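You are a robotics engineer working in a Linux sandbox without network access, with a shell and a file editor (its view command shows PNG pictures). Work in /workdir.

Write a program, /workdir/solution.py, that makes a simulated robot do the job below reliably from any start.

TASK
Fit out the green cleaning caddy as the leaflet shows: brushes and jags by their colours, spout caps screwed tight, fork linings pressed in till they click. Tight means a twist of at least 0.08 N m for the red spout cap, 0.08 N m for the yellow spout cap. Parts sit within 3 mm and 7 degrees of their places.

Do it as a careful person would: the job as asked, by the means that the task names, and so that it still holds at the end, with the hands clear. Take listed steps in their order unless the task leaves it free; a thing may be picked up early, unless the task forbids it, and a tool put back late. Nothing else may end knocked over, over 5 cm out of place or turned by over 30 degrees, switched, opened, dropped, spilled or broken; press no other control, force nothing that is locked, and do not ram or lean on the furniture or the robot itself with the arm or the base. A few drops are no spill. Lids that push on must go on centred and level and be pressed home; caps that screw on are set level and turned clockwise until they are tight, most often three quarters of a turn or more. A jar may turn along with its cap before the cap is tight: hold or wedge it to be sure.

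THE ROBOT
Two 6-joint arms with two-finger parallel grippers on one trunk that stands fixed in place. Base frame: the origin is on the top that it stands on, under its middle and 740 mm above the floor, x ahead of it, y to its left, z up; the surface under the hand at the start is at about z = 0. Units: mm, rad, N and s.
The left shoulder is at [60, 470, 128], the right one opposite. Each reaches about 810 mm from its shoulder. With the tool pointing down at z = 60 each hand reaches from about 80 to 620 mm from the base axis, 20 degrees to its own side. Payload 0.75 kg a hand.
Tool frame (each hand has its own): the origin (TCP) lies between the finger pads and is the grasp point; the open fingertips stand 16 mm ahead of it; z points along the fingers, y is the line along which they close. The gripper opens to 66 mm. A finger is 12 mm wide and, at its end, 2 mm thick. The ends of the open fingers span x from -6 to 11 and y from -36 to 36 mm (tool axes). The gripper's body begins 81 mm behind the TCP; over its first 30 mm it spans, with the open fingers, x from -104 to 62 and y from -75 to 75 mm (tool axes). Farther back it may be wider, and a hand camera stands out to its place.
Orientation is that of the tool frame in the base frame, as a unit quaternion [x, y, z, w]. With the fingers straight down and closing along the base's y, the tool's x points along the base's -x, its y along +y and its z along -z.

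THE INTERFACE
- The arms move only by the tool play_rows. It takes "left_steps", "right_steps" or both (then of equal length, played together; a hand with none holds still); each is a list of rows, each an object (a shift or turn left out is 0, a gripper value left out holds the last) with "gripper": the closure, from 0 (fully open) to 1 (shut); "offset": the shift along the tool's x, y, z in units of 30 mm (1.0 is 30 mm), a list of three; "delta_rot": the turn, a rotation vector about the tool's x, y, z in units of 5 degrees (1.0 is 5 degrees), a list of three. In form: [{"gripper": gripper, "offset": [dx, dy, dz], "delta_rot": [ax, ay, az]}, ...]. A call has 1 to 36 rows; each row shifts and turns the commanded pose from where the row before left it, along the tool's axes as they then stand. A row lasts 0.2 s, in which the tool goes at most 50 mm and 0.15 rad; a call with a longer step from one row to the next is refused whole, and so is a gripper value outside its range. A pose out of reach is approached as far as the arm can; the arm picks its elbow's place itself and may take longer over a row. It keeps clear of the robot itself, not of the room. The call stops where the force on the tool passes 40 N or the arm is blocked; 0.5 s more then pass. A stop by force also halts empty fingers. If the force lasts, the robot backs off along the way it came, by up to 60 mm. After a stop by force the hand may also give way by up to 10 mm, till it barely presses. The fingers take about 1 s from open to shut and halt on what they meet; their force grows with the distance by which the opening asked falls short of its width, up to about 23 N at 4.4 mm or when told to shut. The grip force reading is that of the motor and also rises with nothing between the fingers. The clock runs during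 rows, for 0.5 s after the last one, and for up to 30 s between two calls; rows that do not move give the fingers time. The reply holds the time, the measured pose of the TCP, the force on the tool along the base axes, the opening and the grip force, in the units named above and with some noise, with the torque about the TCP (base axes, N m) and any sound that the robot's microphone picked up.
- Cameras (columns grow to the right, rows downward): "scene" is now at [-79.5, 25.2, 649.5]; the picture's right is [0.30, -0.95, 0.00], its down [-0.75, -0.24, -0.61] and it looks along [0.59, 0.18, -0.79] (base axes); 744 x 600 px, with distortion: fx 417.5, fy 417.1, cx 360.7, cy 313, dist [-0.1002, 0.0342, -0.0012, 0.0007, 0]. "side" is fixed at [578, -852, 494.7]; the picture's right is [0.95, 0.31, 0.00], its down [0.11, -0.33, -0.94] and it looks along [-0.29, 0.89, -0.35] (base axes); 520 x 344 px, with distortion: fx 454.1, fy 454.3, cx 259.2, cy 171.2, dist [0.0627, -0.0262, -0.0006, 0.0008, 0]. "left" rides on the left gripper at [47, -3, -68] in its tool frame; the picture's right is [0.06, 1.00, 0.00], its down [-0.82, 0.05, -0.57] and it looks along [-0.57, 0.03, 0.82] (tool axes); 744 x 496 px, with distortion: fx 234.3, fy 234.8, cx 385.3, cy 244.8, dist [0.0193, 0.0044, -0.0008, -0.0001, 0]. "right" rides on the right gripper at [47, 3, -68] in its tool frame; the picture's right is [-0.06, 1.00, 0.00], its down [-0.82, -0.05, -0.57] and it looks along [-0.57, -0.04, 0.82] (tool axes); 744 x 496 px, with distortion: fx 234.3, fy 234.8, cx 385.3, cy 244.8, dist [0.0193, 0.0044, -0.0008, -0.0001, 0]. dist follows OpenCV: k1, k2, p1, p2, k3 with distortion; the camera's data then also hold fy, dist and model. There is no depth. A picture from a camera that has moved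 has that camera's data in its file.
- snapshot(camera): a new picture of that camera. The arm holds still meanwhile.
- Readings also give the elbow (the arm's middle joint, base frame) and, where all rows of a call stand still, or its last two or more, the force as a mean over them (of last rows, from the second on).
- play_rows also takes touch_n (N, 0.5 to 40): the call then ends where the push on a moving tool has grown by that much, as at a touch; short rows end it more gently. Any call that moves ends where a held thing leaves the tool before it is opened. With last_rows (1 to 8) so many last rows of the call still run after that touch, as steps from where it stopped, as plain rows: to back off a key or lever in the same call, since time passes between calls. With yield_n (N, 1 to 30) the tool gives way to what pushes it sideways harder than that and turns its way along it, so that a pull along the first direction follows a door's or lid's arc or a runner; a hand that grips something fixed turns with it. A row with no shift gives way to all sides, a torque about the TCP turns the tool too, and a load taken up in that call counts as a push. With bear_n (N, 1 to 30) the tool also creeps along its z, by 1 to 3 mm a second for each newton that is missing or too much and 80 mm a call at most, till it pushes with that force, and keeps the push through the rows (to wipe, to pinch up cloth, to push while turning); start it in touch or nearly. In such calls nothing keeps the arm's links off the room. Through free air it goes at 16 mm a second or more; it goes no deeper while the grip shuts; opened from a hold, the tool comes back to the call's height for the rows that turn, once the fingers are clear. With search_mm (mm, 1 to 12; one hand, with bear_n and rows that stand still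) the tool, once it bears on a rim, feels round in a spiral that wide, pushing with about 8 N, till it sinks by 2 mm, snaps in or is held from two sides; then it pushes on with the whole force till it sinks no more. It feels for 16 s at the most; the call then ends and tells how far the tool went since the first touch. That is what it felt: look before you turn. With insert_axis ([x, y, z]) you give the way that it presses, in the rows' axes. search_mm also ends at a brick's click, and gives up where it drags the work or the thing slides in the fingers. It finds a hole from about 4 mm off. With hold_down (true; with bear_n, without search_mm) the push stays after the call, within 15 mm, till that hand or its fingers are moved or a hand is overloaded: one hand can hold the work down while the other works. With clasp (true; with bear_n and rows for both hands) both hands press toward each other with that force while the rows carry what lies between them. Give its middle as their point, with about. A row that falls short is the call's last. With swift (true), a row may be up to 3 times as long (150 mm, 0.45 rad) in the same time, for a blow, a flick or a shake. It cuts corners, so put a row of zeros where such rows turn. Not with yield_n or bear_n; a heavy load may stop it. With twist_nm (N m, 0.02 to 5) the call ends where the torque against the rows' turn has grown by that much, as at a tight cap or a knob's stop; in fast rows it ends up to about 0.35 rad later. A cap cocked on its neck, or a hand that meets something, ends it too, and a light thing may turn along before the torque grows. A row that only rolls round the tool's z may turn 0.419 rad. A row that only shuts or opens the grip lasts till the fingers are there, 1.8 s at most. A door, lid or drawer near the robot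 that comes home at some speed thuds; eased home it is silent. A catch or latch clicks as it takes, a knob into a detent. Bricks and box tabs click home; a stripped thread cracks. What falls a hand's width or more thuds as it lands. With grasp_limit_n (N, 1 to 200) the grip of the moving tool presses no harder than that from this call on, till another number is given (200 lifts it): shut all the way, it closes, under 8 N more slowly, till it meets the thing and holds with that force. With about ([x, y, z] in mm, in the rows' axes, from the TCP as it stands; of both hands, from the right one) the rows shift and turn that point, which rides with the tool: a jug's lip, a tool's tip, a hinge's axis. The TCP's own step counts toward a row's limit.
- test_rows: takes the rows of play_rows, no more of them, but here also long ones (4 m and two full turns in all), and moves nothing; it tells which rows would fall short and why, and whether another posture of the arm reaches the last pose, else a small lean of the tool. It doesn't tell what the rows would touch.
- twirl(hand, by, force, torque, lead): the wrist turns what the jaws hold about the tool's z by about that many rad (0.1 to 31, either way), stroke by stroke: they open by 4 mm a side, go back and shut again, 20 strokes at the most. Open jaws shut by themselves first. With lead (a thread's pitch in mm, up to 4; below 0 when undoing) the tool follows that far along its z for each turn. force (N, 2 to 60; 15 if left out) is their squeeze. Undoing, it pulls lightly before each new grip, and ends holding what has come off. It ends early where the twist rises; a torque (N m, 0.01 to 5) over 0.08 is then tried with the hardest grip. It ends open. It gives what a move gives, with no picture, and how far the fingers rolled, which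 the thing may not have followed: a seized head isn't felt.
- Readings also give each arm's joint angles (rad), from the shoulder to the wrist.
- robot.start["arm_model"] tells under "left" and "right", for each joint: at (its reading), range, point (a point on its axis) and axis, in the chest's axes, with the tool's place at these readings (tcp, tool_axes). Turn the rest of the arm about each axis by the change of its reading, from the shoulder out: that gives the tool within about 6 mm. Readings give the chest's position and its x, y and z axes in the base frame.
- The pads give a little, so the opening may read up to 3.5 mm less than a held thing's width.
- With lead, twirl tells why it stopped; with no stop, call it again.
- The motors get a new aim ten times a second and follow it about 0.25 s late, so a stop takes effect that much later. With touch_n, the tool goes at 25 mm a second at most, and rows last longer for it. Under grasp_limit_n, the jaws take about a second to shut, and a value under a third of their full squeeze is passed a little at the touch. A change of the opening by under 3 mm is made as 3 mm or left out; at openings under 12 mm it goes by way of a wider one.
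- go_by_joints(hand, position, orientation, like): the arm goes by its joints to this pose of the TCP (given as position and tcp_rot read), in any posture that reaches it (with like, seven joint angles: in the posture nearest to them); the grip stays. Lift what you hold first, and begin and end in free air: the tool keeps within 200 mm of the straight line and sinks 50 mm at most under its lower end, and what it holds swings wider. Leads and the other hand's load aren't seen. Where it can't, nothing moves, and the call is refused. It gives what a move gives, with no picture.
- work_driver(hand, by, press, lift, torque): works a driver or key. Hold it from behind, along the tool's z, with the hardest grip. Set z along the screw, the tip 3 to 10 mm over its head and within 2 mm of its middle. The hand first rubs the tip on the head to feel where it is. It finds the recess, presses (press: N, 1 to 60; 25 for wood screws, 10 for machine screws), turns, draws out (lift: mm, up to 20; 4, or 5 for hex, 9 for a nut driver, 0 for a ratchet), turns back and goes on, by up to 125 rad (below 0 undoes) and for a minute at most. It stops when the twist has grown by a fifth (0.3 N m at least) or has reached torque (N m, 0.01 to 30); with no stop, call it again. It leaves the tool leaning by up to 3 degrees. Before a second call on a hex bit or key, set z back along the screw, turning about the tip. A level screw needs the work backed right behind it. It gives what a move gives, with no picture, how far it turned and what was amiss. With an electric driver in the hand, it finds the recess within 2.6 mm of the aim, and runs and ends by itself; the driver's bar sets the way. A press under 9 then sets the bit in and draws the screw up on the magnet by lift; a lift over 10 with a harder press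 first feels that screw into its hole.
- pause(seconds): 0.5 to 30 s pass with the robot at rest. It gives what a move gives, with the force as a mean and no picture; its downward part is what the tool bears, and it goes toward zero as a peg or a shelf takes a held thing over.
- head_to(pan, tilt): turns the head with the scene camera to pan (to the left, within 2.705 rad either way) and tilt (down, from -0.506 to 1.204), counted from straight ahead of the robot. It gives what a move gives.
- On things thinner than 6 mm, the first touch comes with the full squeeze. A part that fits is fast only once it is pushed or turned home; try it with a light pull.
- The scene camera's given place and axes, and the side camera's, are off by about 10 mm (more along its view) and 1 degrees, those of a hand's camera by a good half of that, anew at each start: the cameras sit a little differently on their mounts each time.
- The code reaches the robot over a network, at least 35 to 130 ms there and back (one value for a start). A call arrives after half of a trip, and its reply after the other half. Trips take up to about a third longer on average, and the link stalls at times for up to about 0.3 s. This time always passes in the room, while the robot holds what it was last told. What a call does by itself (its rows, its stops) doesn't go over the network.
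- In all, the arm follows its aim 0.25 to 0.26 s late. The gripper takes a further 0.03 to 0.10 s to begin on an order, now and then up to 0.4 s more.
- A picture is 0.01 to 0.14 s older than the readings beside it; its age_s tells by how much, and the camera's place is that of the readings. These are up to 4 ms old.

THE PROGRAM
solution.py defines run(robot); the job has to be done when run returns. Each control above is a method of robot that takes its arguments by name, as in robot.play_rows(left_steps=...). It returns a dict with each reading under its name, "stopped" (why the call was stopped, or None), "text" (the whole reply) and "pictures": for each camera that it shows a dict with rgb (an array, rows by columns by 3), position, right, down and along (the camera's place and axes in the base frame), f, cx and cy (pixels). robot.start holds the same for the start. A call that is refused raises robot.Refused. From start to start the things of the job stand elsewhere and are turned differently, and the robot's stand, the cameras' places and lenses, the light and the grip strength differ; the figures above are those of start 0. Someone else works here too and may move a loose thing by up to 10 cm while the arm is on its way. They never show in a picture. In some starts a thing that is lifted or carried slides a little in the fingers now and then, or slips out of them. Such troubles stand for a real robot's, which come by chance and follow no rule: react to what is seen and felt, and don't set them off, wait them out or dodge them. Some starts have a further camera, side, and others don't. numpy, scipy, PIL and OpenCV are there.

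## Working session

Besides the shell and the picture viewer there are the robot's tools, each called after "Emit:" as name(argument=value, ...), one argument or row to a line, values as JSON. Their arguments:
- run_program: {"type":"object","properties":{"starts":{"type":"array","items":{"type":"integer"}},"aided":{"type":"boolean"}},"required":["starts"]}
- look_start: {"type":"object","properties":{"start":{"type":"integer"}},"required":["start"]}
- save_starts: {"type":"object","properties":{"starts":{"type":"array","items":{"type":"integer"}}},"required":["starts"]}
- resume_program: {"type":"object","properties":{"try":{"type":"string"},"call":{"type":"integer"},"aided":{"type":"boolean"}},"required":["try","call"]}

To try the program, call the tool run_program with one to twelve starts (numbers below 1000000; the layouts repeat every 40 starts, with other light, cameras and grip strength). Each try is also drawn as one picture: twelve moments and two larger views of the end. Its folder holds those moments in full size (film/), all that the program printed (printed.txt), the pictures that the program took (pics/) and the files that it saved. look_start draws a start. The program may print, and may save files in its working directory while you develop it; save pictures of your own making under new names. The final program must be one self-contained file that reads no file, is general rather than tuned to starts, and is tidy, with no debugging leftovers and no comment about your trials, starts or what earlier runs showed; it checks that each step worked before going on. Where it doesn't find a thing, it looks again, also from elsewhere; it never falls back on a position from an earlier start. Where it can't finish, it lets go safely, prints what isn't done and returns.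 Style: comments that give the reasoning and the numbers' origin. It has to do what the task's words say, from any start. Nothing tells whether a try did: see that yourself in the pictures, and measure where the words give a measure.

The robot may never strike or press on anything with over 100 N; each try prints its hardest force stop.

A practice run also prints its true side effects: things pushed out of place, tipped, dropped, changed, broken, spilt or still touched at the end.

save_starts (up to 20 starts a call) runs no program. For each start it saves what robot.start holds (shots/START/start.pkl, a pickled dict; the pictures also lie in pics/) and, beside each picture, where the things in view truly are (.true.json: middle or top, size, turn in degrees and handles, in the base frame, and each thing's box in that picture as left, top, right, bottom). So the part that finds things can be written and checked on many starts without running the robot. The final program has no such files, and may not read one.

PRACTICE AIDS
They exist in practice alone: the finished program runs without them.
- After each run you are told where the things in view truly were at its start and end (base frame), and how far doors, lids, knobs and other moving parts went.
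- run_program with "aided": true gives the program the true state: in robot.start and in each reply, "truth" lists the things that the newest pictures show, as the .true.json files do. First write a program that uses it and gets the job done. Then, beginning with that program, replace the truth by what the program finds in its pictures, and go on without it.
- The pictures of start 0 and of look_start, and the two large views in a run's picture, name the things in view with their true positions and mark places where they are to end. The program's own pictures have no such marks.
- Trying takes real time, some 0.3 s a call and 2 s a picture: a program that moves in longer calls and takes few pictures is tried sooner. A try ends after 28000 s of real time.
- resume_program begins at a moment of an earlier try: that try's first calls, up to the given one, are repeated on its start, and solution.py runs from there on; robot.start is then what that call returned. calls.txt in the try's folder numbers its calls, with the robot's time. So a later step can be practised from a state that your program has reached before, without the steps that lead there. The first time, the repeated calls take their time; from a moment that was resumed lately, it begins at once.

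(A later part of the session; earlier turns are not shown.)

```bash
cd /workdir/dev; for s in 48 51; do echo == $s; grep -v "^ *[0-9]* *\(play_rows\|snapshot\|test_rows\)" ../runs/024_start$s/log.txt | cut -c1-170 | grep -v "feel\|rate" | head -70; done
```

```text
== 48
   7    5.9     1 mount 0.94 [ -1.66  -0.1  -15.22   0.01  -0.01   0.  ]
  27   32.2     3 mount 0.95 [ 1.79 -0.55  6.49 -0.    0.02 -0.  ]
  74   77.4     6 survey 19 (-0.0,-1.8,0.0 t0.0 a0 y0.7)
  74   77.4     6   detect fork 0.85 (444.3,544.6,85.0 t0.2 a15 y-0.6) err -0.7,-0.4,-0.0 t0
  74   77.4     6   detect fork 0.86 (444.3,475.0,84.9 t0.1 a-30 y-0.2) err -0.7,-0.0,-0.1 t0
  74   77.4     6   detect rod handle 0.75 (411.2,-156.0,71.0 t0.9 a131 y-3.1) err 1.2,-1.0,-0.0 t0
  74   77.4     6   detect red brush 0.76 (454.8,211.6,56.0 t0.3 a40 y-9.6) err -0.2,-0.4,-0.0 t0
  74   77.4     7   detect blue brush 0.71 (454.9,155.8,56.0 t0.4 a70 y-8.7) err -0.1,-0.2,-0.0 t0
  74   77.4     7   detect yellow brush 0.75 (455.0,380.5,56.0 t1.7 a-171 y-1.7) err 0.0,0.5,-0.0 t0
  74   77.4     7   detect yellow jag 0.84 (455.2,268.2,47.0 t0.2 a-121 y-2.5) err 0.2,0.2,0.0 t0
  74   77.4     7   detect blue jag 0.83 (454.1,324.8,47.0 t0.5 a-79 y7.7) err -0.9,0.8,-0.0 t0
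  74   77.4     7   detect red jag 0.72 (454.8,99.9,47.0 t0.5 a47 y6.7) err -0.2,-0.1,0.0 t0
  74   77.4     8     try solvent bottle [314.83 -43.91] w4.6 n3 0.72 (318.3,-53.8,55.5 t0.9 a19 y40.4) err 1.3,-0.8,0.5 t0
  74   77.4     8   detect solvent bottle 0.72 (318.3,-53.8,55.5 t0.9 a19 y40.4) err 1.3,-0.8,0.5 t0
  74   77.4     9     try fork lining [377.37 622.46] w1.6 n3 0.91 (370.5,630.7,33.1 t0.6 a-115 y0.2) err 0.5,0.7,-0.9 t0
  74   77.4     9   detect fork lining 0.91 (370.5,630.7,33.1 t0.6 a-115 y0.2) err 0.5,0.7,-0.9 t0
  74   77.4    10     try fork lining [479.15 647.26] w1.3 n2 0.88 (478.8,652.4,20.1 t89.3 a47 y159.5) lean err -1.2,0.4,-4.9 t90
  74   77.4    10   detect fork lining 0.88 (478.8,652.4,20.1 t89.3 a47 y159.5) lean err -1.2,0.4,-4.9 t90
  74   77.4    12     try tip block [215.86 583.13] w4.6 n3 0.95 (202.9,587.0,30.6 t0.4 a-32 y144.3) err -0.1,-0.0,-1.4 t0
  74   77.4    12   detect tip block 0.95 (202.9,587.0,30.6 t0.4 a-32 y144.3) err -0.1,-0.0,-1.4 t0
  74   77.4    13     try red cap [381.64 -37.97] w3.9 n3 0.91 (376.8,-42.8,25.3 t89.9 a-131 y-131.7)
  74   77.4    13   detect red cap 0.91 (376.8,-42.8,25.3 t89.9 a-131 y-131.7)
  74   77.4    14     try yellow cap [ 390.89 -105.3 ] w2.4 n3 0.86 (393.3,-94.4,25.3 t89.6 a85 y85.6)
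  74   77.4    14   detect yellow cap 0.86 (393.3,-94.4,25.3 t89.6 a85 y85.6)
  74   77.4    14     try patch tin [173.59  41.36] w6.2 n3 0.76 (166.4,39.6,14.5 t0.9 a-125 y1.9) err 0.4,-1.4,-0.5 t0
  74   77.4    14   detect patch tin 0.76 (166.4,39.6,14.5 t0.9 a-125 y1.9) err 0.4,-1.4,-0.5 t0
  74   77.4    15     try brass guide [ 338.49 -161.93] w1.6 n3 0.69 (341.8,-158.8,29.2 t4.1 a153 y-17.3) lean err 2.8,-0.8,2.2 t0
  74   77.4    15     try brass guide [206.68 -36.66] w0.2 n3 0.00 none
  74   77.4    15     try brass guide [541.37 573.26] w0.2 n3 0.00 none
  74   77.4    16     try brass guide [218.84 -56.4 ] w0.2 n3 0.13 (202.3,-40.2,21.2 t87.2 a-22 y-22.6) FAR
  74   77.4    16     try brass guide [154.04 -75.27] w0.2 n3 0.00 none
  74   77.4    16   detect brass guide 0.69 (341.8,-158.8,29.2 t4.1 a153 y-17.3) lean err 2.8,-0.8,2.2 t0
  74   77.4    17     try oil bottle [212.36 -23.13] w5.5 n3 0.85 (209.6,-32.4,50.4 t0.9 a-93 y-2.5) err 0.6,-2.4,-1.6 t0
  74   77.4    17   detect oil bottle 0.85 (209.6,-32.4,50.4 t0.9 a-93 y-2.5) err 0.6,-2.4,-1.6 t0
  74   77.4    17 ===== left fork
  74   77.4    17 pick fork left 0.8 (452.8,471.5,107.9 t0.1 a148 y-0.8) (0, 0, 83) 38.0 skew0
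  78   95.4    17   trim 0.99 181 [-0.23  0.52 -0.99] [ 0.07  0.14 -0.  ] -0.25
  78   95.4    17   confirm fork 0.86 (443.4,474.5,84.8 t1.1 a0 y0.2) err -1.6,-0.5,-0.2 t0
  78   95.4    17   together 3 0.87 (444.3,474.5,84.9 t0.3 a1 y0.1) err -0.7,-0.5,-0.1 t0
  78   95.4    17 pick fork left -0.2 (453.0,471.1,107.9 t0.3 a-178 y-0.5) (0, 0, 83) 38.0 skew0
  83  100.8    17   at part [-0.3 0.2 -0.4 | -0.1 -0.2 -0.2]
  84  100.8    17   trim 0.97 127 [ 0.13 -0.16 -0.52] [-0.03  0.02 -0.02] -0.19
  84  100.8    17   confirm fork 0.75 (444.5,475.4,85.1 t0.4 a-79 y0.0) err -0.5,0.4,0.1 t0
  84  100.8    17   together 3 0.85 (444.3,475.3,85.0 t0.5 a-28 y0.2) err -0.7,0.3,-0.0 t0
  84  100.8    17   shifted [-0.1 0.6 -0.0 | -0.2 0.1 -0.1]
  85  102.1    17   shut 15.2 of 16.0 [-0.1 -0.1 -0.9 | -0.1 -0.2 0.2]
  87  104.3    17 carry True (314.7,400.2,20.1 t0.0 a0 y-0.7) (317.3,400.1,112.2 t0.2 a0 y-0.7)
  87  104.3    17 TEST drops
  91  112.3    17 SETBACK the fork slipped out of the fingers
  95  115.7    17   trim 0.80 212 [-0.3  -0.39 -0.01] [ 0.08 -0.03  0.13] -0.04
  95  115.7    17   loose 0.78 212 [-1.08 -0.74 -0.24] [ 0.09 -0.13  0.19]
  95  115.7    18     try fork [446.71 567.96] w0.5 n1 0.37 (444.8,562.1,111.4 t9.6 a32 y-0.6) lean FAR
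  95  115.7    18     try fork [317.34 650.17] w0.5 n1 -0.43 (260.6,644.0,20.7 t89.8 a-157 y-112.8) FAR
  95  115.7    18     try fork [530.84 478.  ] w0.2 n1 -0.21 (472.8,521.4,8.2 t89.9 a-64 y41.1) FAR
  95  115.7    18     try fork [583.49 432.92] w0.2 n0 0.00 none
  95  115.7    19     try fork [ 98.59 232.45] w0.2 n1 0.35 (108.9,171.9,70.2 t0.3 a-154 y37.4) FAR
  95  115.7    19   detect fork 0.37 (444.8,562.1,111.4 t9.6 a32 y-0.6) lean FAR
  95  115.7    19     try fork [446.71 567.96] w0.5 n1 0.37 (444.8,562.1,111.4 t9.6 a32 y-0.6) lean FAR
  95  115.7    19     try fork [317.34 650.17] w0.5 n1 -0.43 (260.6,644.0,20.7 t89.8 a-157 y-112.8) FAR
  95  115.7    20     try fork [530.84 478.  ] w0.2 n1 -0.21 (472.8,521.4,8.2 t89.9 a-64 y41.1) FAR
  95  115.7    20     try fork [583.49 432.92] w0.2 n0 0.00 none
  95  115.7    20     try fork [ 98.59 232.45] w0.2 n1 0.35 (108.9,171.9,70.2 t0.3 a-154 y37.4) FAR
  95  115.7    20   detect fork 0.37 (444.8,562.1,111.4 t9.6 a32 y-0.6) lean FAR
  98  120.8    20   trim 0.79 400 [-0.44 -0.77  0.28] [-0.02  0.07  0.09] -0.02
  98  120.8    20   loose 0.78 400 [-0.94 -1.07  0.15] [-0.01  0.    0.16]
  98  120.8    20     try fork [343.66 555.54] w1.7 n2 0.72 (340.6,519.6,19.0 t90.0 a19 y-163.4) err -0.4,-1.4,-1.0 t90
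  98  120.8    20   detect fork 0.72 (340.6,519.6,19.0 t90.0 a19 y-163.4) err -0.4,-1.4,-1.0 t90
  98  120.8    21 SETBACK the fork can't be gripped where it lies
 101  123.4    21   trim 0.85 372 [-0.45 -1.   -0.61] [ 0.13 -0.06 -0.04] -0.14
 101  123.4    21     try fork [355.93 568.55] w0.5 n1 0.20 (395.2,563.2,81.9 t3.5 a-133 y103.6) FAR
== 51
   7    7.4     1 mount 0.94 [-3.08  6.43  5.77 -0.01  0.01 -0.  ]
  27   33.0     3 mount 0.98 [-0.75  0.09  2.41  0.    0.    0.  ]
  74   81.4     6 survey 19 (1.3,0.3,0.0 t0.0 a0 y-0.1)
  74   81.4     6   detect fork 0.87 (443.5,424.4,85.0 t0.3 a-88 y-0.0) err -1.5,-0.6,0.0 t0
  74   81.4     6   detect fork 0.84 (443.4,494.6,85.0 t0.3 a-74 y-0.3) err -1.6,-0.4,0.0 t0
  74   81.4     6   detect rod handle 0.87 (409.6,-205.2,71.0 t0.1 a10 y1.8) err -0.4,-0.2,-0.0 t0
  74   81.4     6   detect red brush 0.77 (455.7,161.7,56.0 t0.3 a105 y-4.7) err 0.7,-0.3,-0.0 t0
  74   81.4     6   detect blue brush 0.83 (456.0,105.9,56.0 t0.5 a130 y1.6) err 1.0,-0.1,-0.0 t0
  74   81.4     7   detect yellow brush 0.82 (454.0,330.3,56.0 t0.3 a14 y4.8) err -1.0,0.3,0.0 t0
  74   81.4     7   detect yellow jag 0.86 (455.7,218.3,47.0 t0.5 a-75 y-8.2) err 0.7,0.3,-0.0 t0
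  74   81.4     7   detect blue jag 0.87 (455.6,274.0,47.0 t0.2 a-100 y6.3) err 0.6,-0.0,-0.0 t0
  74   81.4     7   detect red jag 0.82 (454.1,49.3,47.0 t0.3 a102 y-4.4) err -0.9,-0.7,0.0 t0
  74   81.4     8     try solvent bottle [ 543.58 -126.67] w2.7 n3 0.82 (532.7,-130.0,42.7 t0.8 a-30 y91.0) err -0.3,1.0,-0.3 t0
  74   81.4     8   detect solvent bottle 0.82 (532.7,-130.0,42.7 t0.8 a-30 y91.0) err -0.3,1.0,-0.3 t0
  74   81.4     9     try fork lining [362.45 598.21] w1.5 n3 0.86 (364.8,602.8,24.1 t89.9 a95 y88.3) err 0.8,0.8,-0.9 t90
  74   81.4     9   detect fork lining 0.86 (364.8,602.8,24.1 t89.9 a95 y88.3) err 0.8,0.8,-0.9 t90
  74   81.4    10     try fork lining [485.1 587.2] w0.8 n1 0.95 (486.3,584.5,21.9 t89.7 a-46 y-88.1) err -1.7,0.5,-3.1 t90
  74   81.4    10   detect fork lining 0.95 (486.3,584.5,21.9 t89.7 a-46 y-88.1) err -1.7,0.5,-3.1 t90
  74   81.4    12     try tip block [232.76 472.93] w4.6 n3 0.96 (236.8,474.8,31.3 t0.2 a-128 y14.0) err -0.2,-0.2,-0.7 t0
  74   81.4    12   detect tip block 0.96 (236.8,474.8,31.3 t0.2 a-128 y14.0) err -0.2,-0.2,-0.7 t0
  74   81.4    12     try red cap [ 328.02 -129.58] w4.2 n3 0.94 (333.2,-141.5,24.7 t89.3 a-69 y-69.9)
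  74   81.4    12   detect red cap 0.94 (333.2,-141.5,24.7 t89.3 a-69 y-69.9)
  74   81.4    13     try yellow cap [ 361.98 -208.76] w1.8 n3 0.89 (370.6,-205.7,25.2 t89.9 a31 y31.3)
  74   81.4    13   detect yellow cap 0.89 (370.6,-205.7,25.2 t89.9 a31 y31.3)
  74   81.4    13     try patch tin [435.16 -35.2 ] w6.3 n3 0.94 (445.4,-31.2,26.9 t0.8 a-93 y-3.9) err -0.6,1.8,-0.1 t0
  74   81.4    13   detect patch tin 0.94 (445.4,-31.2,26.9 t0.8 a-93 y-3.9) err -0.6,1.8,-0.1 t0
  74   81.4    13     try brass guide [ 411.99 -145.32] w2.8 n3 0.82 (414.0,-146.6,26.9 t0.4 a-48 y3.2) err -0.0,-0.6,-0.1 t0
  74   81.4    13   detect brass guide 0.82 (414.0,-146.6,26.9 t0.4 a-48 y3.2) err -0.0,-0.6,-0.1 t0
  74   81.4    14     try oil bottle [441.52 225.35] w0.6 n3 0.32 (415.2,208.6,29.5 t89.9 a-90 y-90.1) FAR
  74   81.4    15     try oil bottle [439.68 317.09] w0.4 n3 0.31 (471.1,296.6,54.5 t26.9 a-158 y5.4) lean FAR
  74   81.4    16     try oil bottle [ 178.97 -130.28] w0.2 n3 0.81 (165.6,-138.4,39.6 t0.5 a21 y30.9) err -0.4,-0.4,-0.4 t0
  74   81.4    16   detect oil bottle 0.81 (165.6,-138.4,39.6 t0.5 a21 y30.9) err -0.4,-0.4,-0.4 t0
  74   81.4    16 ===== left fork
  74   81.4    16 pick fork left 1.9 (447.2,424.5,113.9 t15.0 a179 y0.0) (0, 0, 90) 38.0 skew0
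  78   96.2    16   trim 0.97 186 [ 0.73 -0.07 -0.65] [ 0.21  0.44 -0.03] -0.41
  78   96.2    16   confirm fork 0.75 (443.7,425.0,85.1 t0.2 a137 y0.2) err -1.3,0.0,0.1 t0
  78   96.2    16   together 3 0.82 (443.8,425.2,85.1 t0.2 a-163 y0.1) err -1.2,0.2,0.1 t0
  78   96.2    16 pick fork left 0.9 (447.4,425.5,114.0 t14.8 a179 y0.2) (0, 0, 90) 38.0 skew0
  83  101.4    16   at part [-0.1 0.5 -0.6 | -0.1 0.1 -0.2]
  84  101.4    16   trim 0.96 126 [ 0.28 -0.1  -0.57] [ 0.13  0.41 -0.1 ] -0.30
  84  101.4    16   confirm fork 0.72 (444.7,425.4,85.5 t0.8 a-173 y-0.1) err -0.3,0.4,0.5 t0
  84  101.4    16   together 3 0.80 (444.6,425.5,85.6 t0.3 a-177 y0.2) err -0.4,0.5,0.6 t0
  84  101.4    16   shifted [-0.5 0.3 -0.6 | 0.1 -0.2 -0.1]
  85  102.8    16   shut 15.2 of 16.0 [-0.7 0.4 -0.1 | 0.1 0.3 0.0]
  87  105.1    16 carry True (308.3,352.1,20.1 t0.0 a0 y0.1) (313.6,352.1,118.9 t15.3 a-179 y0.1)
  87  105.1    16 TEST drops
  91  111.0    16 SETBACK the fork slipped out of the fingers
  95  114.8    17   trim 0.95 112 [-0.2   0.34 -0.35] [-0.06  0.03  0.08] -0.10
  95  114.8    17     try fork [423.13 488.89] w0.0 n0 0.00 none
  95  114.8    17     try fork [170.72 506.9 ] w0.0 n1 -0.65 (137.6,510.8,14.3 t89.8 a161 y156.9) lean FAR
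  95  114.8    17   detect fork 0.00 none
  95  114.8    17     try fork [423.13 488.89] w0.0 n0 0.00 none
  95  114.8    17     try fork [170.72 506.9 ] w0.0 n1 -0.65 (137.6,510.8,14.3 t89.8 a161 y156.9) lean FAR
  95  114.8    17   detect fork 0.00 none
  98  118.1    17   trim 0.99 50 [-0.16  0.17  0.06] [ 0.02  0.08 -0.09] -0.00
  98  118.1    18     try fork [367.71 412.8 ] w1.0 n2 0.81 (368.3,442.1,38.5 t73.7 a-34 y59.0) lean err 0.3,0.1,-0.5 t74
  98  118.1    18   detect fork 0.81 (368.3,442.1,38.5 t73.7 a-34 y59.0) lean err 0.3,0.1,-0.5 t74
  98  118.1    18 SETBACK the fork can't be gripped where it lies
 101  120.8    18   trim 0.96 262 [-0.52 -0.8   0.47] [0.57 0.07 0.12] 0.10
 101  120.8    19     try fork [370.19 437.96] w1.7 n1 0.82 (368.6,441.7,36.4 t74.1 a-34 y57.5) lean err 0.6,-0.3,-2.6 t74
 101  120.8    19   detect fork 0.82 (368.6,441.7,36.4 t74.1 a-34 y57.5) lean err 0.6,-0.3,-2.6 t74
 101  120.8    19 SETBACK the fork can't be gripped where it lies
 103  122.3    19   trim 0.96 262 [-0.45  0.78  0.07] [ 0.3  -0.03  0.26] 0.18
 103  122.3    19     try fork [370.79 445.53] w1.7 n1 0.80 (368.6,441.9,36.6 t74.5 a-34 y59.3) lean err 0.6,-0.1,-2.4 t74
 103  122.3    19   detect fork 0.80 (368.6,441.9,36.6 t74.5 a-34 y59.3) lean err 0.6,-0.1,-2.4 t74
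 103  122.3    20 SETBACK the fork can't be gripped where it lies
 105  123.8    20   trim 0.96 263 [-0.16 -0.58  0.51] [0.67 0.04 0.13] 0.11
 105  123.8    20     try fork [370.36 440.99] w1.8 n1 0.83 (368.6,441.8,35.7 t74.1 a-34 y57.4) lean err 0.6,-0.2,-3.3 t74
 105  123.8    20   detect fork 0.83 (368.6,441.8,35.7 t74.1 a-34 y57.4) lean err 0.6,-0.2,-3.3 t74
 105  123.8    20 SETBACK the fork can't be gripped where it lies
```

```bash
cd /workdir; cat src/60_world.py src/80_bench.py
```

```text
# ======================================================================================
# What is known of the bench, and finding parts in pictures
# ======================================================================================

class Part:
    def __init__(self, kind):
        self.kind = kind
        self.pose = None  # None while it is lost or in a hand
        self.views = []  # the latest pictures that show it at this pose
        self.lean = LEVEL
        self.place = None  # where it has been fitted
        self.turned = None  # of a cap that the thread has caught: how far it has been turned (rad)
        self.last_seen = np.array([300.0, 0.0, MAT])
        self.shunned = []  # tool poses from which it has been tried in vain

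    @property
    def middle(self):
        return apply(self.pose, self.kind.solid.centre)

    @property
    def loose(self):
        return self.pose is not None and self.place is None and self.turned is None

    def lose(self):
        if self.pose is not None:
            self.last_seen, self.pose, self.views, self.place = self.middle, None, [], None


FOUND, SURE = 0.58, 0.7  # true matches score from 0.65 to 0.95, false ones mostly under 0.5
LEVEL, LOOSE, FREE = 0.012, 0.04, 0.25  # how far a part may lean (rad): on a level, in a socket, over an edge
Match = collections.namedtuple("Match", "score pose lean views")
NO_MATCH = Match(0.0, None, LEVEL, [])


def best_of(matches):
    return max(matches, key=lambda match: match.score, default=NO_MATCH)


class World:
    def __init__(self, survey, places):
        self.survey, self.places = survey, places
        self.parts = [Part(place.kind) for place in places]
        self.surveyed = False
        self.slid = np.eye(4)  # how the caddy has moved since the survey

    @property
    def bench(self):
        """The frame of all that stands fast: the caddy's, as it was found."""
        return self.survey.caddy

    @property
    def caddy(self):
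        return self.slid @ self.bench

    def lost(self):
        """The parts that have to be looked for; a cap on its thread goes wherever its bottle does."""
        held = [arm.held for arm in self.survey.arms.values()]
        return [part for part in self.parts if part.pose is None and part not in held and part.turned is None]

    def ground(self):
        return [(solid, self.bench) for solid in (TABLE, MAT_SHAPE)]

    def things(self, without=()):
        """What stands on the ground."""
        parts = [(part.kind.solid, part.pose) for part in self.parts if part.pose is not None and part not in without]
        return [(CADDY, self.caddy)] + [(solid, self.bench) for solid in HOLDERS] + parts

    def room(self):
        return [(solid, self.bench) for solid in LEAFLETS + [OTHER_KIT, WALLS]] + [(solid, np.eye(4)) for solid in ROBOT_PARTS]

    def obstacles(self, without=()):
        return self.ground() + self.things(without) + self.room()

    def hazards(self, without=()):
        """The obstacles and, until the parts have been found, all the space that they might fill."""
        return self.obstacles(without) + ([] if self.surveyed else [(UNSEEN, self.bench)])

    def level(self, xy):
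        """The height of the ground, a fixture or a fitted part; minus infinity off the table."""
        levels = np.full(len(xy), -np.inf)
        for solid, pose in self.ground() + self.things([part for part in self.parts if not part.place]):
            if np.linalg.norm(xy - apply(pose, solid.centre)[:2], axis=1).min() < solid.radius:
                levels = np.max([levels] + [piece.top(xy, pose) for piece in solid.pieces], axis=0)
        return levels

    def sunk(self, part):
        """How far the part has to rise to be clear of the holder, pocket or edge that it sits in."""
        points = apply(part.pose, part.kind.solid.skin[0][::4])
        return np.clip((self.level(points[:, :2]) - points[:, 2]).max(), 0, 45)

    def prepare(self, view):
        """Takes the light's colour from the bare mat and table, and readies the view for colours."""
        grid = np.mgrid[-300:420:14, -420:420:14].reshape(2, -1).T
        on_mat = MAT_SHAPE.distance(np.c_[grid, np.full(len(grid), MAT)]) < 0.1
        points = apply(self.bench, np.c_[grid, np.where(on_mat, MAT, 0) + 0.5])
        shown = view.shows(points, self.obstacles(), 0)
        colours = view.sample(view.project(points[shown])[None])[0] if shown.any() else view.rgb.reshape(-1, 3)
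        if shown.any():
            colours = colours / np.where(on_mat[shown, None], 1, (0.97, 0.81, 0.62))  # the table's wood against the mat
        brightness = colours.mean(1, keepdims=True) + 1
        view.balance(np.median(colours / brightness, axis=0) * np.median(brightness))
        return view

    # ---- rating and fitting a pose

    def best_views(self, part, centre, views, count=3):
        """The views that show most of a place, from close by and from different sides."""
        probes = centre + np.vstack([np.zeros(3), np.eye(3), -np.eye(3)[:2]]) * 0.5 * part.kind.solid.radius
        others, chosen = self.obstacles([part]), []
        worth = np.array([view.shows(probes, others, 0).mean() ** 2 / np.linalg.norm(view.eye - centre) for view in views])
        while len(chosen) < count and worth.max(initial=0) > 1 / 1200:
            chosen.append(views[worth.argmax()])
            worth *= [min(1, angle_between(view.eye - centre, chosen[-1].eye - centre) / (35 * DEG)) for view in views]
        return chosen

    def afloat(self, kind, pose):
        """How high a pose is over a holder's socket or over bare level ground, and how well that is known; else zero."""
        for foot in apply(self.bench, np.reshape(kind.sockets, (-1, 3))) if pose[2, 2] > 0.98 else ():
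            if np.linalg.norm(foot - pose[:3, 3]) < 8:
                return pose[2, 3] - foot[2], 0.1
        corners = apply(pose, kind.solid.corners)
        levels = self.level(corners[::3, :2])
        height = corners[:, 2].min() - levels[0]
        bare = -1 < levels.min() and levels.max() < min(MAT, levels.min()) + 0.5
        return (height, 0.5) if bare and abs(height) < 8 else (0.0, 1.5)

    def rate(self, part, views, pose, lean, reaches=(6, 4, 3), limit=150, sliver=0):
        """Fits a pose of the part to some views, and rates it from 0 to 1 by edges and colours.

        A `sliver` of its key colour, up to that many samples, is not judged: that suits a part that is expected there.
        """
        kind, solid = part.kind, part.kind.solid
        others = in_the_way(views, apply(pose, solid.centre), solid.radius + 10, self.obstacles([part]))
        height, play = self.afloat(kind, pose)  # what a part stands on tells its height better than a picture does
        spread = [6, 6, 6 if lean == FREE and play > 0.1 else play, lean, lean, 0.2]
        fit = fit_freely(views, solid, shift(0, 0, -height) @ pose, spread, others, solid.centre, reaches=reaches, limit=limit)
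        patches = [Patches(view, solid, fit.pose, others, 2, slip) for view, slip in zip(views, fit.slips)]
        colour = sum(p.support * p.share for p in patches) / max(sum(p.share for p in patches), 0.3)
        keyed = np.concatenate([p.suits[p.colours == COLOURS.index(kind.key)] for p in patches])
        doubt = max(0, 0.4 - keyed.mean()) if len(keyed) > sliver else 0.1  # brushes, for one, differ by their collars alone
        doubt += max(0, 0.4 - max(p.share for p in patches)) + 0.03 * max(0, abs(self.afloat(kind, fit.pose)[0]) - 2)
        return Match((fit.support + colour) / 2 - 0.6 * doubt - 0.1 * lean, fit.pose, lean, views)

    def plausible(self, part, match):
        """The match, marked down if it has the part floating or sunk into something."""
        points = apply(match.pose, part.kind.solid.skin[0][::3])
        gaps = np.min([solid.distance(apply(inv(pose), points)) for solid, pose in self.obstacles([part])], axis=0)
        loose = np.array([solid.distance(apply(inv(pose), points)) for solid, pose in self.things([part]) + self.room()]).min(0)
        upside_down = match.pose[2, 2] < -0.7  # rare, and from afar a block looks the same both ways
        return match._replace(score=match.score - 0.02 * max(0, abs(gaps.min()) - 5) - 2 * np.mean(loose < -1.5) - 0.03 * upside_down)

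    def resting_poses(self, kind, xy):
        """The ways that a part may lie at a place: on the level there, or tipped over an edge nearby."""
        rim = ring(0.8 * kind.solid.radius, 0, sides=12)
        levels = np.maximum(0, self.level(np.r_[[xy], xy + rim[:, :2]]))
        downhill = (levels.mean() - levels[1:]) @ rim
        for orientation in (orientation for rest in kind.rests for orientation in kind.yawed(rest)):
            yield kind.laid(orientation, xy, levels[0]), LEVEL
            if 3 < np.ptp(levels) < 20 and np.linalg.norm(downhill) > 1:
                tipped = turn(np.cross(EZ, unit(downhill)) * min(0.33, np.ptp(levels) / kind.solid.radius)) @ orientation
                yield kind.laid(tipped, xy, levels.min()), FREE

    def guesses(self, part, views, xy, span):
        """For each way that the part may lie, where round xy it best matches the pictures."""
        solid, level = part.kind.solid, max(0, self.level(np.array([xy]))[0])
        others = in_the_way(views, (*xy, level), 2 * solid.radius, self.things([part]) + self.room())
        mm_per_px = np.linalg.norm(views[0].eye - (*xy, level)) / views[0].f
        blur = max(1.5, 0.05 * solid.radius / mm_per_px)  # half a step of yaw moves an edge about that far
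        steps = np.arange(-span, span + 1e-6, blur * mm_per_px)
        offsets = np.array([(x, y, 0) for x in steps for y in steps])
        for pose, lean in self.resting_poses(part.kind, xy):
            middle, scores, shares = apply(pose, solid.centre), 0, 0
            for view in views:
                outline, patches = Outline(view, solid, pose, others, 50), Patches(view, solid, pose, others, 5)
                if patches.share > 0.15 and len(outline.uv) >= 6:
                    moves = (view.project(middle + offsets) - view.project(middle))[:, None]
                    scores += patches.share * (view.on_edges(outline.uv + moves, outline.across, blur).mean(1) +
                                               view.in_colour(patches.uv + moves, patches.colours) @ patches.weights) / 2
                    shares += patches.share
            if shares:
                yield scores.max() / max(shares, 0.4), shift(*offsets[scores.argmax()]) @ pose, lean, blur

    def locate(self, part, views, xy, span):
        """The best match for the part round xy, however it lies."""
        guesses = sorted(self.guesses(part, views[:2], xy, span), key=lambda guess: -guess[0])[:5]
        if not guesses or guesses[0][0] < 0.35:
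            return NO_MATCH
        reaches = np.geomspace(max(6, 2.5 * guesses[0][3]), 3, 4).round().astype(int)
        matches = [self.rate(part, views, pose, lean, reaches, 80) for _, pose, lean, _ in guesses]
        best = best_of(matches)
        starts = [best.pose]
        if 0.45 < best.score < SURE:
            middle = shift(*apply(best.pose, part.kind.solid.centre))
            starts += [middle @ turn(sign * 0.25 * axis) @ inv(middle) @ best.pose for axis in (EX, EY) for sign in (1, -1)]
        matches += [self.rate(part, views, pose, FREE, reaches + 1, 80) for pose in starts]
        return best_of(self.plausible(part, match) for match in matches)

    # ---- finding parts

    def proposals(self, part, view):
        """Places where the picture shows about as much of the part's key colour as it should, with weights."""
        kind, expected = part.kind, part.kind.key_area
        _, _, stats, centres = cv2.connectedComponentsWithStats(cv2.medianBlur(view.mask(kind.key), 3) & view.valid)
        rays = view.rays(centres[1:])
        falls = np.minimum(rays[:, 2], -0.01)
        areas = stats[1:, cv2.CC_STAT_AREA] * ((view.eye[2] - 25) / falls / view.f) ** 2 * (rays @ view.camera[:3, 2]) ** 3
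        fitting = (falls < -0.3) & (areas > 0.12 * expected) & (areas < 4 * expected)
        for height in kind.key_heights if fitting.any() else ():
            levels = np.arange(110, -1, -2)
            points = view.eye + rays[fitting, None] * ((levels + height - view.eye[2]) / falls[fitting, None])[..., None]
            landed = levels <= self.level(points[..., :2].reshape(-1, 2)).reshape(-1, len(levels)) + 1
            points = points[np.arange(len(points)), landed.argmax(1)]
            distances = np.linalg.norm(points - view.eye, axis=1)
            good = landed.any(1) & (distances < 520) & view.shows(points, self.obstacles([part]), 0)
            weights = 200 / np.maximum(distances, 200) / (1 + np.log(areas[fitting] / expected) ** 2)
            # With a known thing behind it, the colour most likely belongs to that.
            behind = view.on_level(centres[1:][fitting], MAT + 2)
            weights[~in_sight(view.eye, behind, self.things([part]) + self.room(), 2)] *= 0.05
            yield from zip(points[good, :2], weights[good])

    def search(self, part, views):
        """The best match for a part in the holders' free sockets or where its colour shows."""
        kind, best = part.kind, NO_MATCH
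        for foot in kind.sockets:
            pose = self.bench @ shift(*foot)
            chosen = self.best_views(part, apply(pose, kind.solid.centre) + 0.5 * kind.sunk * EZ, views)
            if chosen and not any(other.pose is not None and apart(other.pose, pose)[0] < 15 for other in self.parts):
                best = best_of([best, self.rate(part, chosen, pose, LOOSE, (8, 6, 4, 3))])
        if best.score > FOUND:
            return best
        span = 6 + 0.6 * kind.solid.radius
        found = [(*xy, weight) for view in views for xy, weight in self.proposals(part, view)]
        found = np.array(found).reshape(-1, 3)
        for _ in range(5):
            if best.score > SURE or not len(found):
                break
            close = np.linalg.norm(found[:, None, :2] - found[:, :2], axis=2) < span
            group = close[(close @ found[:, 2]).argmax()]
            xy, weight, found = np.average(found[group, :2], 0, found[group, 2]), found[group, 2].sum(), found[~group]
            chosen = self.best_views(part, np.r_[xy, max(0, self.level(xy[None])[0]) + 0.5 * kind.solid.radius], views)
            match = self.locate(part, chosen, xy, span) if chosen else NO_MATCH
            note("    try", kind.name, xy, "w%.1f n%d %.2f" % (weight, len(chosen), match.score), show(part, match))  # DEV
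            best = best_of([best, match])
        return best

    def detect(self, views, parts):
        """Looks for those of these parts that are lost: the plainest first, since they hide and mimic others."""
        for part in 2 * sorted(parts, key=lambda part: (not part.kind.sockets, -part.kind.key_area)):
            if part.pose is None:
                match = self.search(part, views)
                note("  detect", part.kind.name, "%.2f" % match.score, show(part, match))  # DEV
                if match.score > FOUND:
                    _, part.pose, part.lean, part.views = match

    # ---- keeping track of things

    def trim(self, view):
        """Where enough of the caddy shows, takes out what error is left in this very posture.

        That is up to 3 mm. Beyond it, the caddy has been pushed along the mat, with all that is in it.
        """
        arm = view.arm
        others = self.things()[1:] + ([(arm.held.kind.solid, arm.tool @ arm.grip)] if arm.held else [])

        def fit_caddy(sideways, yaw, reaches):
            return fit_freely([view], CADDY, self.caddy, [sideways, sideways, 1.2, 0.4 * DEG, 0.4 * DEG, yaw], others,
                              apply(inv(self.caddy), arm.tool[:3, 3]), reaches=reaches, noise=1.5)

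        fit = fit_caddy(1.2, 0.4 * DEG, (7, 5, 4, 3))
        note("  trim %.2f %d" % (fit.support, fit.count), fit.x[:3], np.degrees(fit.x[3:6]), "%.2f" % fit.x[6])  # DEV
        far = np.hypot(*fit.x[:2]) > 3
        if fit.count > 150 and (far or fit.support < 0.8):
            loose = fit_caddy(8, 2 * DEG, (18, 11, 7, 4, 3))
            note("  loose %.2f %d" % (loose.support, loose.count), loose.x[:3], np.degrees(loose.x[3:6]))  # DEV
            if loose.support > max(0.8, fit.support + (-0.02 if far else 0.05)) and np.hypot(*loose.x[:2]) > 3.5:
                fit, move = loose, on_table(loose.pose) @ inv(self.caddy)
                note("  SLID")  # DEV
                self.slid = move @ self.slid
                for part in self.parts:
                    part.pose = move @ part.pose if part.place else part.pose
        if fit.support > 0.6 and fit.count > 80:
            arm.trim = inv(arm.tool) @ self.caddy @ inv(fit.pose) @ arm.tool
            view.camera = arm.camera(view.q)

    def confirm(self, part, view, close=False):
        """Sharpens the part's pose by a new picture, or marks it lost if it isn't there.

        From `close` by, with the fingers round it, too little of it may show to find it anew or to call it lost.
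        """
        match = self.rate(part, [view], part.pose, part.lean, (10, 6, 4, 3), sliver=np.inf if close else 4)
        if match.score < SURE and not close:
            match = best_of([match, self.locate(part, [view], part.middle[:2], 6 + 0.6 * part.kind.solid.radius)])
        note("  confirm", part.kind.name, "%.2f" % match.score, show(part, match))  # DEV
        if match.score < FOUND - 0.08:
            if not close:
                part.lose()
            return False
        earlier = part.views[:2] if np.linalg.norm(apply(match.pose, part.kind.solid.centre) - part.middle) < 10 else []
        if earlier:
            together = best_of(self.rate(part, [view] + earlier, match.pose, lean, (6, 4, 3), 200) for lean in {match.lean, FREE})
            note("  together", len(together.views), "%.2f" % together.score, show(part, together))  # DEV
            match = together if together.score > min(SURE, match.score - 0.1) else match
        _, part.pose, part.lean, part.views = match
        return True

    def review(self, view, without=()):
        """Looks afresh for any loose part close by whose colours are gone from its place."""
        for part in self.parts:
            if part.loose and part not in without and np.linalg.norm(part.middle - view.eye) < 280:
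                patches = Patches(view, part.kind.solid, part.pose, self.obstacles([part]), 2)
                keyed = patches.suits[patches.colours == COLOURS.index(part.kind.key)]
                if patches.share > 0.7 and len(keyed) > 3 and keyed.mean() < 0.3 and not self.confirm(part, view):
                    self.detect([view], [part])

    def refit_grip(self, view):
        """Finds how the held part sits in the fingers: as it was taken or, if that fits worse, slid or swung.

        A swing shows so little that it is believed only on good evidence, or once the part has been pushed.
        """
        arm = view.arm
        solid, tool = arm.held.kind.squeezed(arm.pinch, arm.width), arm.tool
        pad = shift(*arm.pinch.pad) @ turn(swing(EZ, unit(-tool[2, :3] * (1, 0, 1))))  # with z the way that the part would slide

        def attempt(start, spread):
            fit = Fit([view], solid, lambda x: tool @ pad @ step(x) @ start @ inv(pad) @ arm.taken, spread,
                      self.things(), reaches=(12, 8, 5, 3) if spread[0] > 0.9 else (6, 4, 3), limit=200, noise=1.0)
            return Match((fit.support + Patches(view, solid, fit.pose, self.things()).support) / 2, fit.pose, FREE, [view])

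        # The pads fix the part's y and its turns about x and z.
        match = attempt(np.eye(4), (0.8, 0.3, 0.8, 0.012, 0.025, 0.015))
        starts = [(0, 0)] if match.score > 0.78 else itertools.product((0, 5, 11), (0, -0.25, 0.25))
        slid = best_of(attempt(shift(0, 0, slide) @ rot_y(swung), (1, 0.5, 4, 0.03, 0.15, 0.04)) for slide, swung in starts)
        note("  grip %.2f %.2f" % (match.score, slid.score), *(grip_text(arm, inv(tool) @ m.pose) for m in (match, slid)))  # DEV
        arm.grip = inv(tool) @ match.pose
        if slid.score > max(match.score + (0.02 if arm.strained else 0.08), 0.55):
            arm.grip = arm.taken = inv(tool) @ slid.pose
        view.blockers.append((solid, inv(arm.mount) @ arm.grip))

    def refit_seated(self, part, view):
        """Sharpens the pose of a fitted part, which has no more than its play to move in."""
        others = in_the_way([view], part.middle, part.kind.solid.radius, self.obstacles([part]))
        fit = fit_freely([view], part.kind.solid, part.pose, (0.7, 0.7, 0.5, 0.008, 0.008, 0.015), others, reaches=(5, 4, 3), noise=1.0)
        note("  host %.2f %d" % (fit.support, fit.count), fit.x[:3], np.degrees(fit.x[3:6]))  # DEV
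        if fit.support > 0.5:
            part.pose = fit.pose
# ======================================================================================
# Moving the hands about and looking over the bench
# ======================================================================================

class Bench:
    # Spots (bench frame) whose pictures together cover the mat and the table round it.
    SPOTS = [(60, -330), (230, -320), (-140, -300), (-150, -80), (130, -80), (130, 80), (-150, 150), (0, 310), (150, 350), (0, 0)]

    def __init__(self, robot):
        self.robot = robot
        self.arms = {hand: Arm(robot, hand) for hand in HANDS}
        self.world = None

    def go(self, arm, target):
        """Takes a hand to a pose by a clear way, with the other one out of it."""
        for other in self.arms.values():
            if other is not arm:
                self.rest(other)
        self.travel(arm, target)

    def rest(self, arm):
        home = shift(300, 0.9 * SHOULDER[arm.hand][1] - 20, 270) @ DOWN
        if apart(arm.tool, home)[0] > 90:
            self.travel(arm, home)

    def travel(self, arm, target):
        if arm.adrift:
            arm.anchor()
        body = gripper(round(arm.width))
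        if arm.held:
            body = Solid(body.pieces + arm.held.kind.solid.moved(arm.grip).pieces)
        reply = arm.travel(route(self.world, arm, target, body))
        self.check_hold(arm)
        if reply["stopped"]:
            raise Setback("the arm was stopped on its way")

    def check_hold(self, arm):
        """The fingers run together when a part leaves them."""
        if arm.held and arm.width < max(0.5 * arm.pinch.width, arm.pinch.width - 12):
            part, arm.held = arm.held, None
            part.last_seen = np.r_[arm.tool[:2, 3], MAT]
            raise Setback(f"the {part.kind.name} slipped out of the fingers")

    def look(self, arm, about=()):
        """A picture, and all that it tells about the arm, what it holds and the parts other than these."""
        view = self.world.prepare(arm.look())
        if self.world.surveyed:
            self.world.trim(view)
            if arm.held:
                self.world.refit_grip(view)
            self.world.review(view, about)
        return view

    def look_at(self, target, distance, eyes=(), about=()):
        """A picture of a spot, by whichever hand has the best view unlike those from these eyes."""
        choices = [(cost + 3 * sum(angle_between(eye - target, used - target) < 30 * DEG for used in eyes), arm, tool)
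                   for arm in self.arms.values() for cost, tool, eye in viewpoints(self.world, arm, target, distance, about)]
        for _, arm, tool in sorted(choices, key=lambda choice: choice[0])[:3]:
            with contextlib.suppress(Setback):
                self.go(arm, tool)
                if arm.width < FULL_OPENING - 3:
                    arm.open_to(FULL_OPENING)
                return self.look(arm, about)
        return None

    def survey(self):
        """Finds the caddy, calibrates both arms on it and finds the parts."""
        caddy = find_caddy(self.robot.start["pictures"]["scene"])
        for pan in (0.3, 0.8, -0.2, -0.7, 0.3):
            if caddy is None:
                self.robot.head_to(pan=pan, tilt=0.95)
                caddy = find_caddy(self.robot.snapshot(camera="scene")["pictures"]["scene"])
        if caddy is None:
            raise Setback("the caddy is nowhere to be seen")
        world = self.world = World(Survey(self.arms, caddy), list(leaflet()))
        views = [view for arm in self.arms.values() for view in self.calibrate(arm)]
        for view in self.sweep(170, []):
            world.survey.sight(view)
            views.append(view)
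        for view in views:
            view.camera = view.arm.camera(view.q)
            world.prepare(view)
        note("survey", len(world.survey.sightings), pose_text(truth_caddy() @ inv(world.caddy)))  # DEV
        world.detect(views, world.parts)
        eyes = [view.eye for view in views]
        for view in self.sweep(120, eyes) if world.lost() else ():
            views = views[-15:] + [view]
            world.detect([view], world.lost())
            if not world.lost():
                break
        world.detect(views, world.lost())
        world.surveyed = True

    def calibrate(self, arm):
        """Views the caddy from postures that differ as much as they can, until six views have told."""
        survey, views, used = self.world.survey, [], []
        corners = apply(self.world.caddy, CADDY.corners[::3])
        tools = np.array([tool for y in (-330, -220, -110, 0, 110) for distance in (130, 200)
                          for cost, tool, _ in viewpoints(self.world, arm, apply(self.world.caddy, (0, y, DECK)), distance) if cost < 6])
        seen = np.einsum("nij,kj->nki", inv(tools @ arm.mount), np.c_[corners, np.ones(len(corners))])
        in_picture = ((np.abs(seen[..., 0]) < 1.4 * seen[..., 2]) & (np.abs(seen[..., 1] + 0.3 * seen[..., 2]) < 0.65 * seen[..., 2])).mean(1)
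        costs = 6 * (1 - in_picture) + np.linalg.norm(seen[..., :3], axis=2).mean(1) / 80 + posture_cost(arm, tools)
        q = arm.inverse(tools)
        for _ in range(12):
            novelty = np.min([np.linalg.norm((q - other) * (1, 1, 1, 1.5, 1.5, 0.6), axis=1) for other in used], axis=0) if used else 0
            k = np.argmin(costs + 0.2 * np.abs(q - arm.joints).max(1) - 2 * np.minimum(novelty, 1.3) + (0 if used else 8 * tools[:, 2, 2]))
            costs[k] = np.inf
            with contextlib.suppress(Setback):
                self.go(arm, tools[k])
                views.append(arm.look())
                if not arm.mounted:
                    arm.calibrate_mount(views[-1])
                used.append(q[k])
                survey.sight(views[-1])
            if survey.count(arm) == 6:
                return views
        raise Setback(f"the {arm.hand} hand's camera can't make out the caddy")

    def sweep(self, distance, eyes, spots=None):
        """Pictures of the whole bench, one by one, taken from other sides than these eyes."""
        for spot in spots or self.SPOTS:
            view = self.look_at(apply(self.world.bench, (*spot, 30)), distance, eyes)
            if view:
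                eyes.append(view.eye)
                yield view

    def find(self, part):
        """Looks for a lost part: round where it was last, then further and further off."""
        last, eyes, views = apply(inv(self.world.bench), part.last_seen)[:2], [], []
        spots = [last, last] + sorted(self.SPOTS, key=lambda spot: np.linalg.norm(last - spot))
        for view in itertools.chain(self.sweep(170, eyes, spots), self.sweep(110, eyes, spots)):
            views = views[-3:] + [view]
            self.world.detect(views, self.world.lost())
            if part.pose is not None:
                return
        raise Setback(f"the {part.kind.name} can't be found")
```

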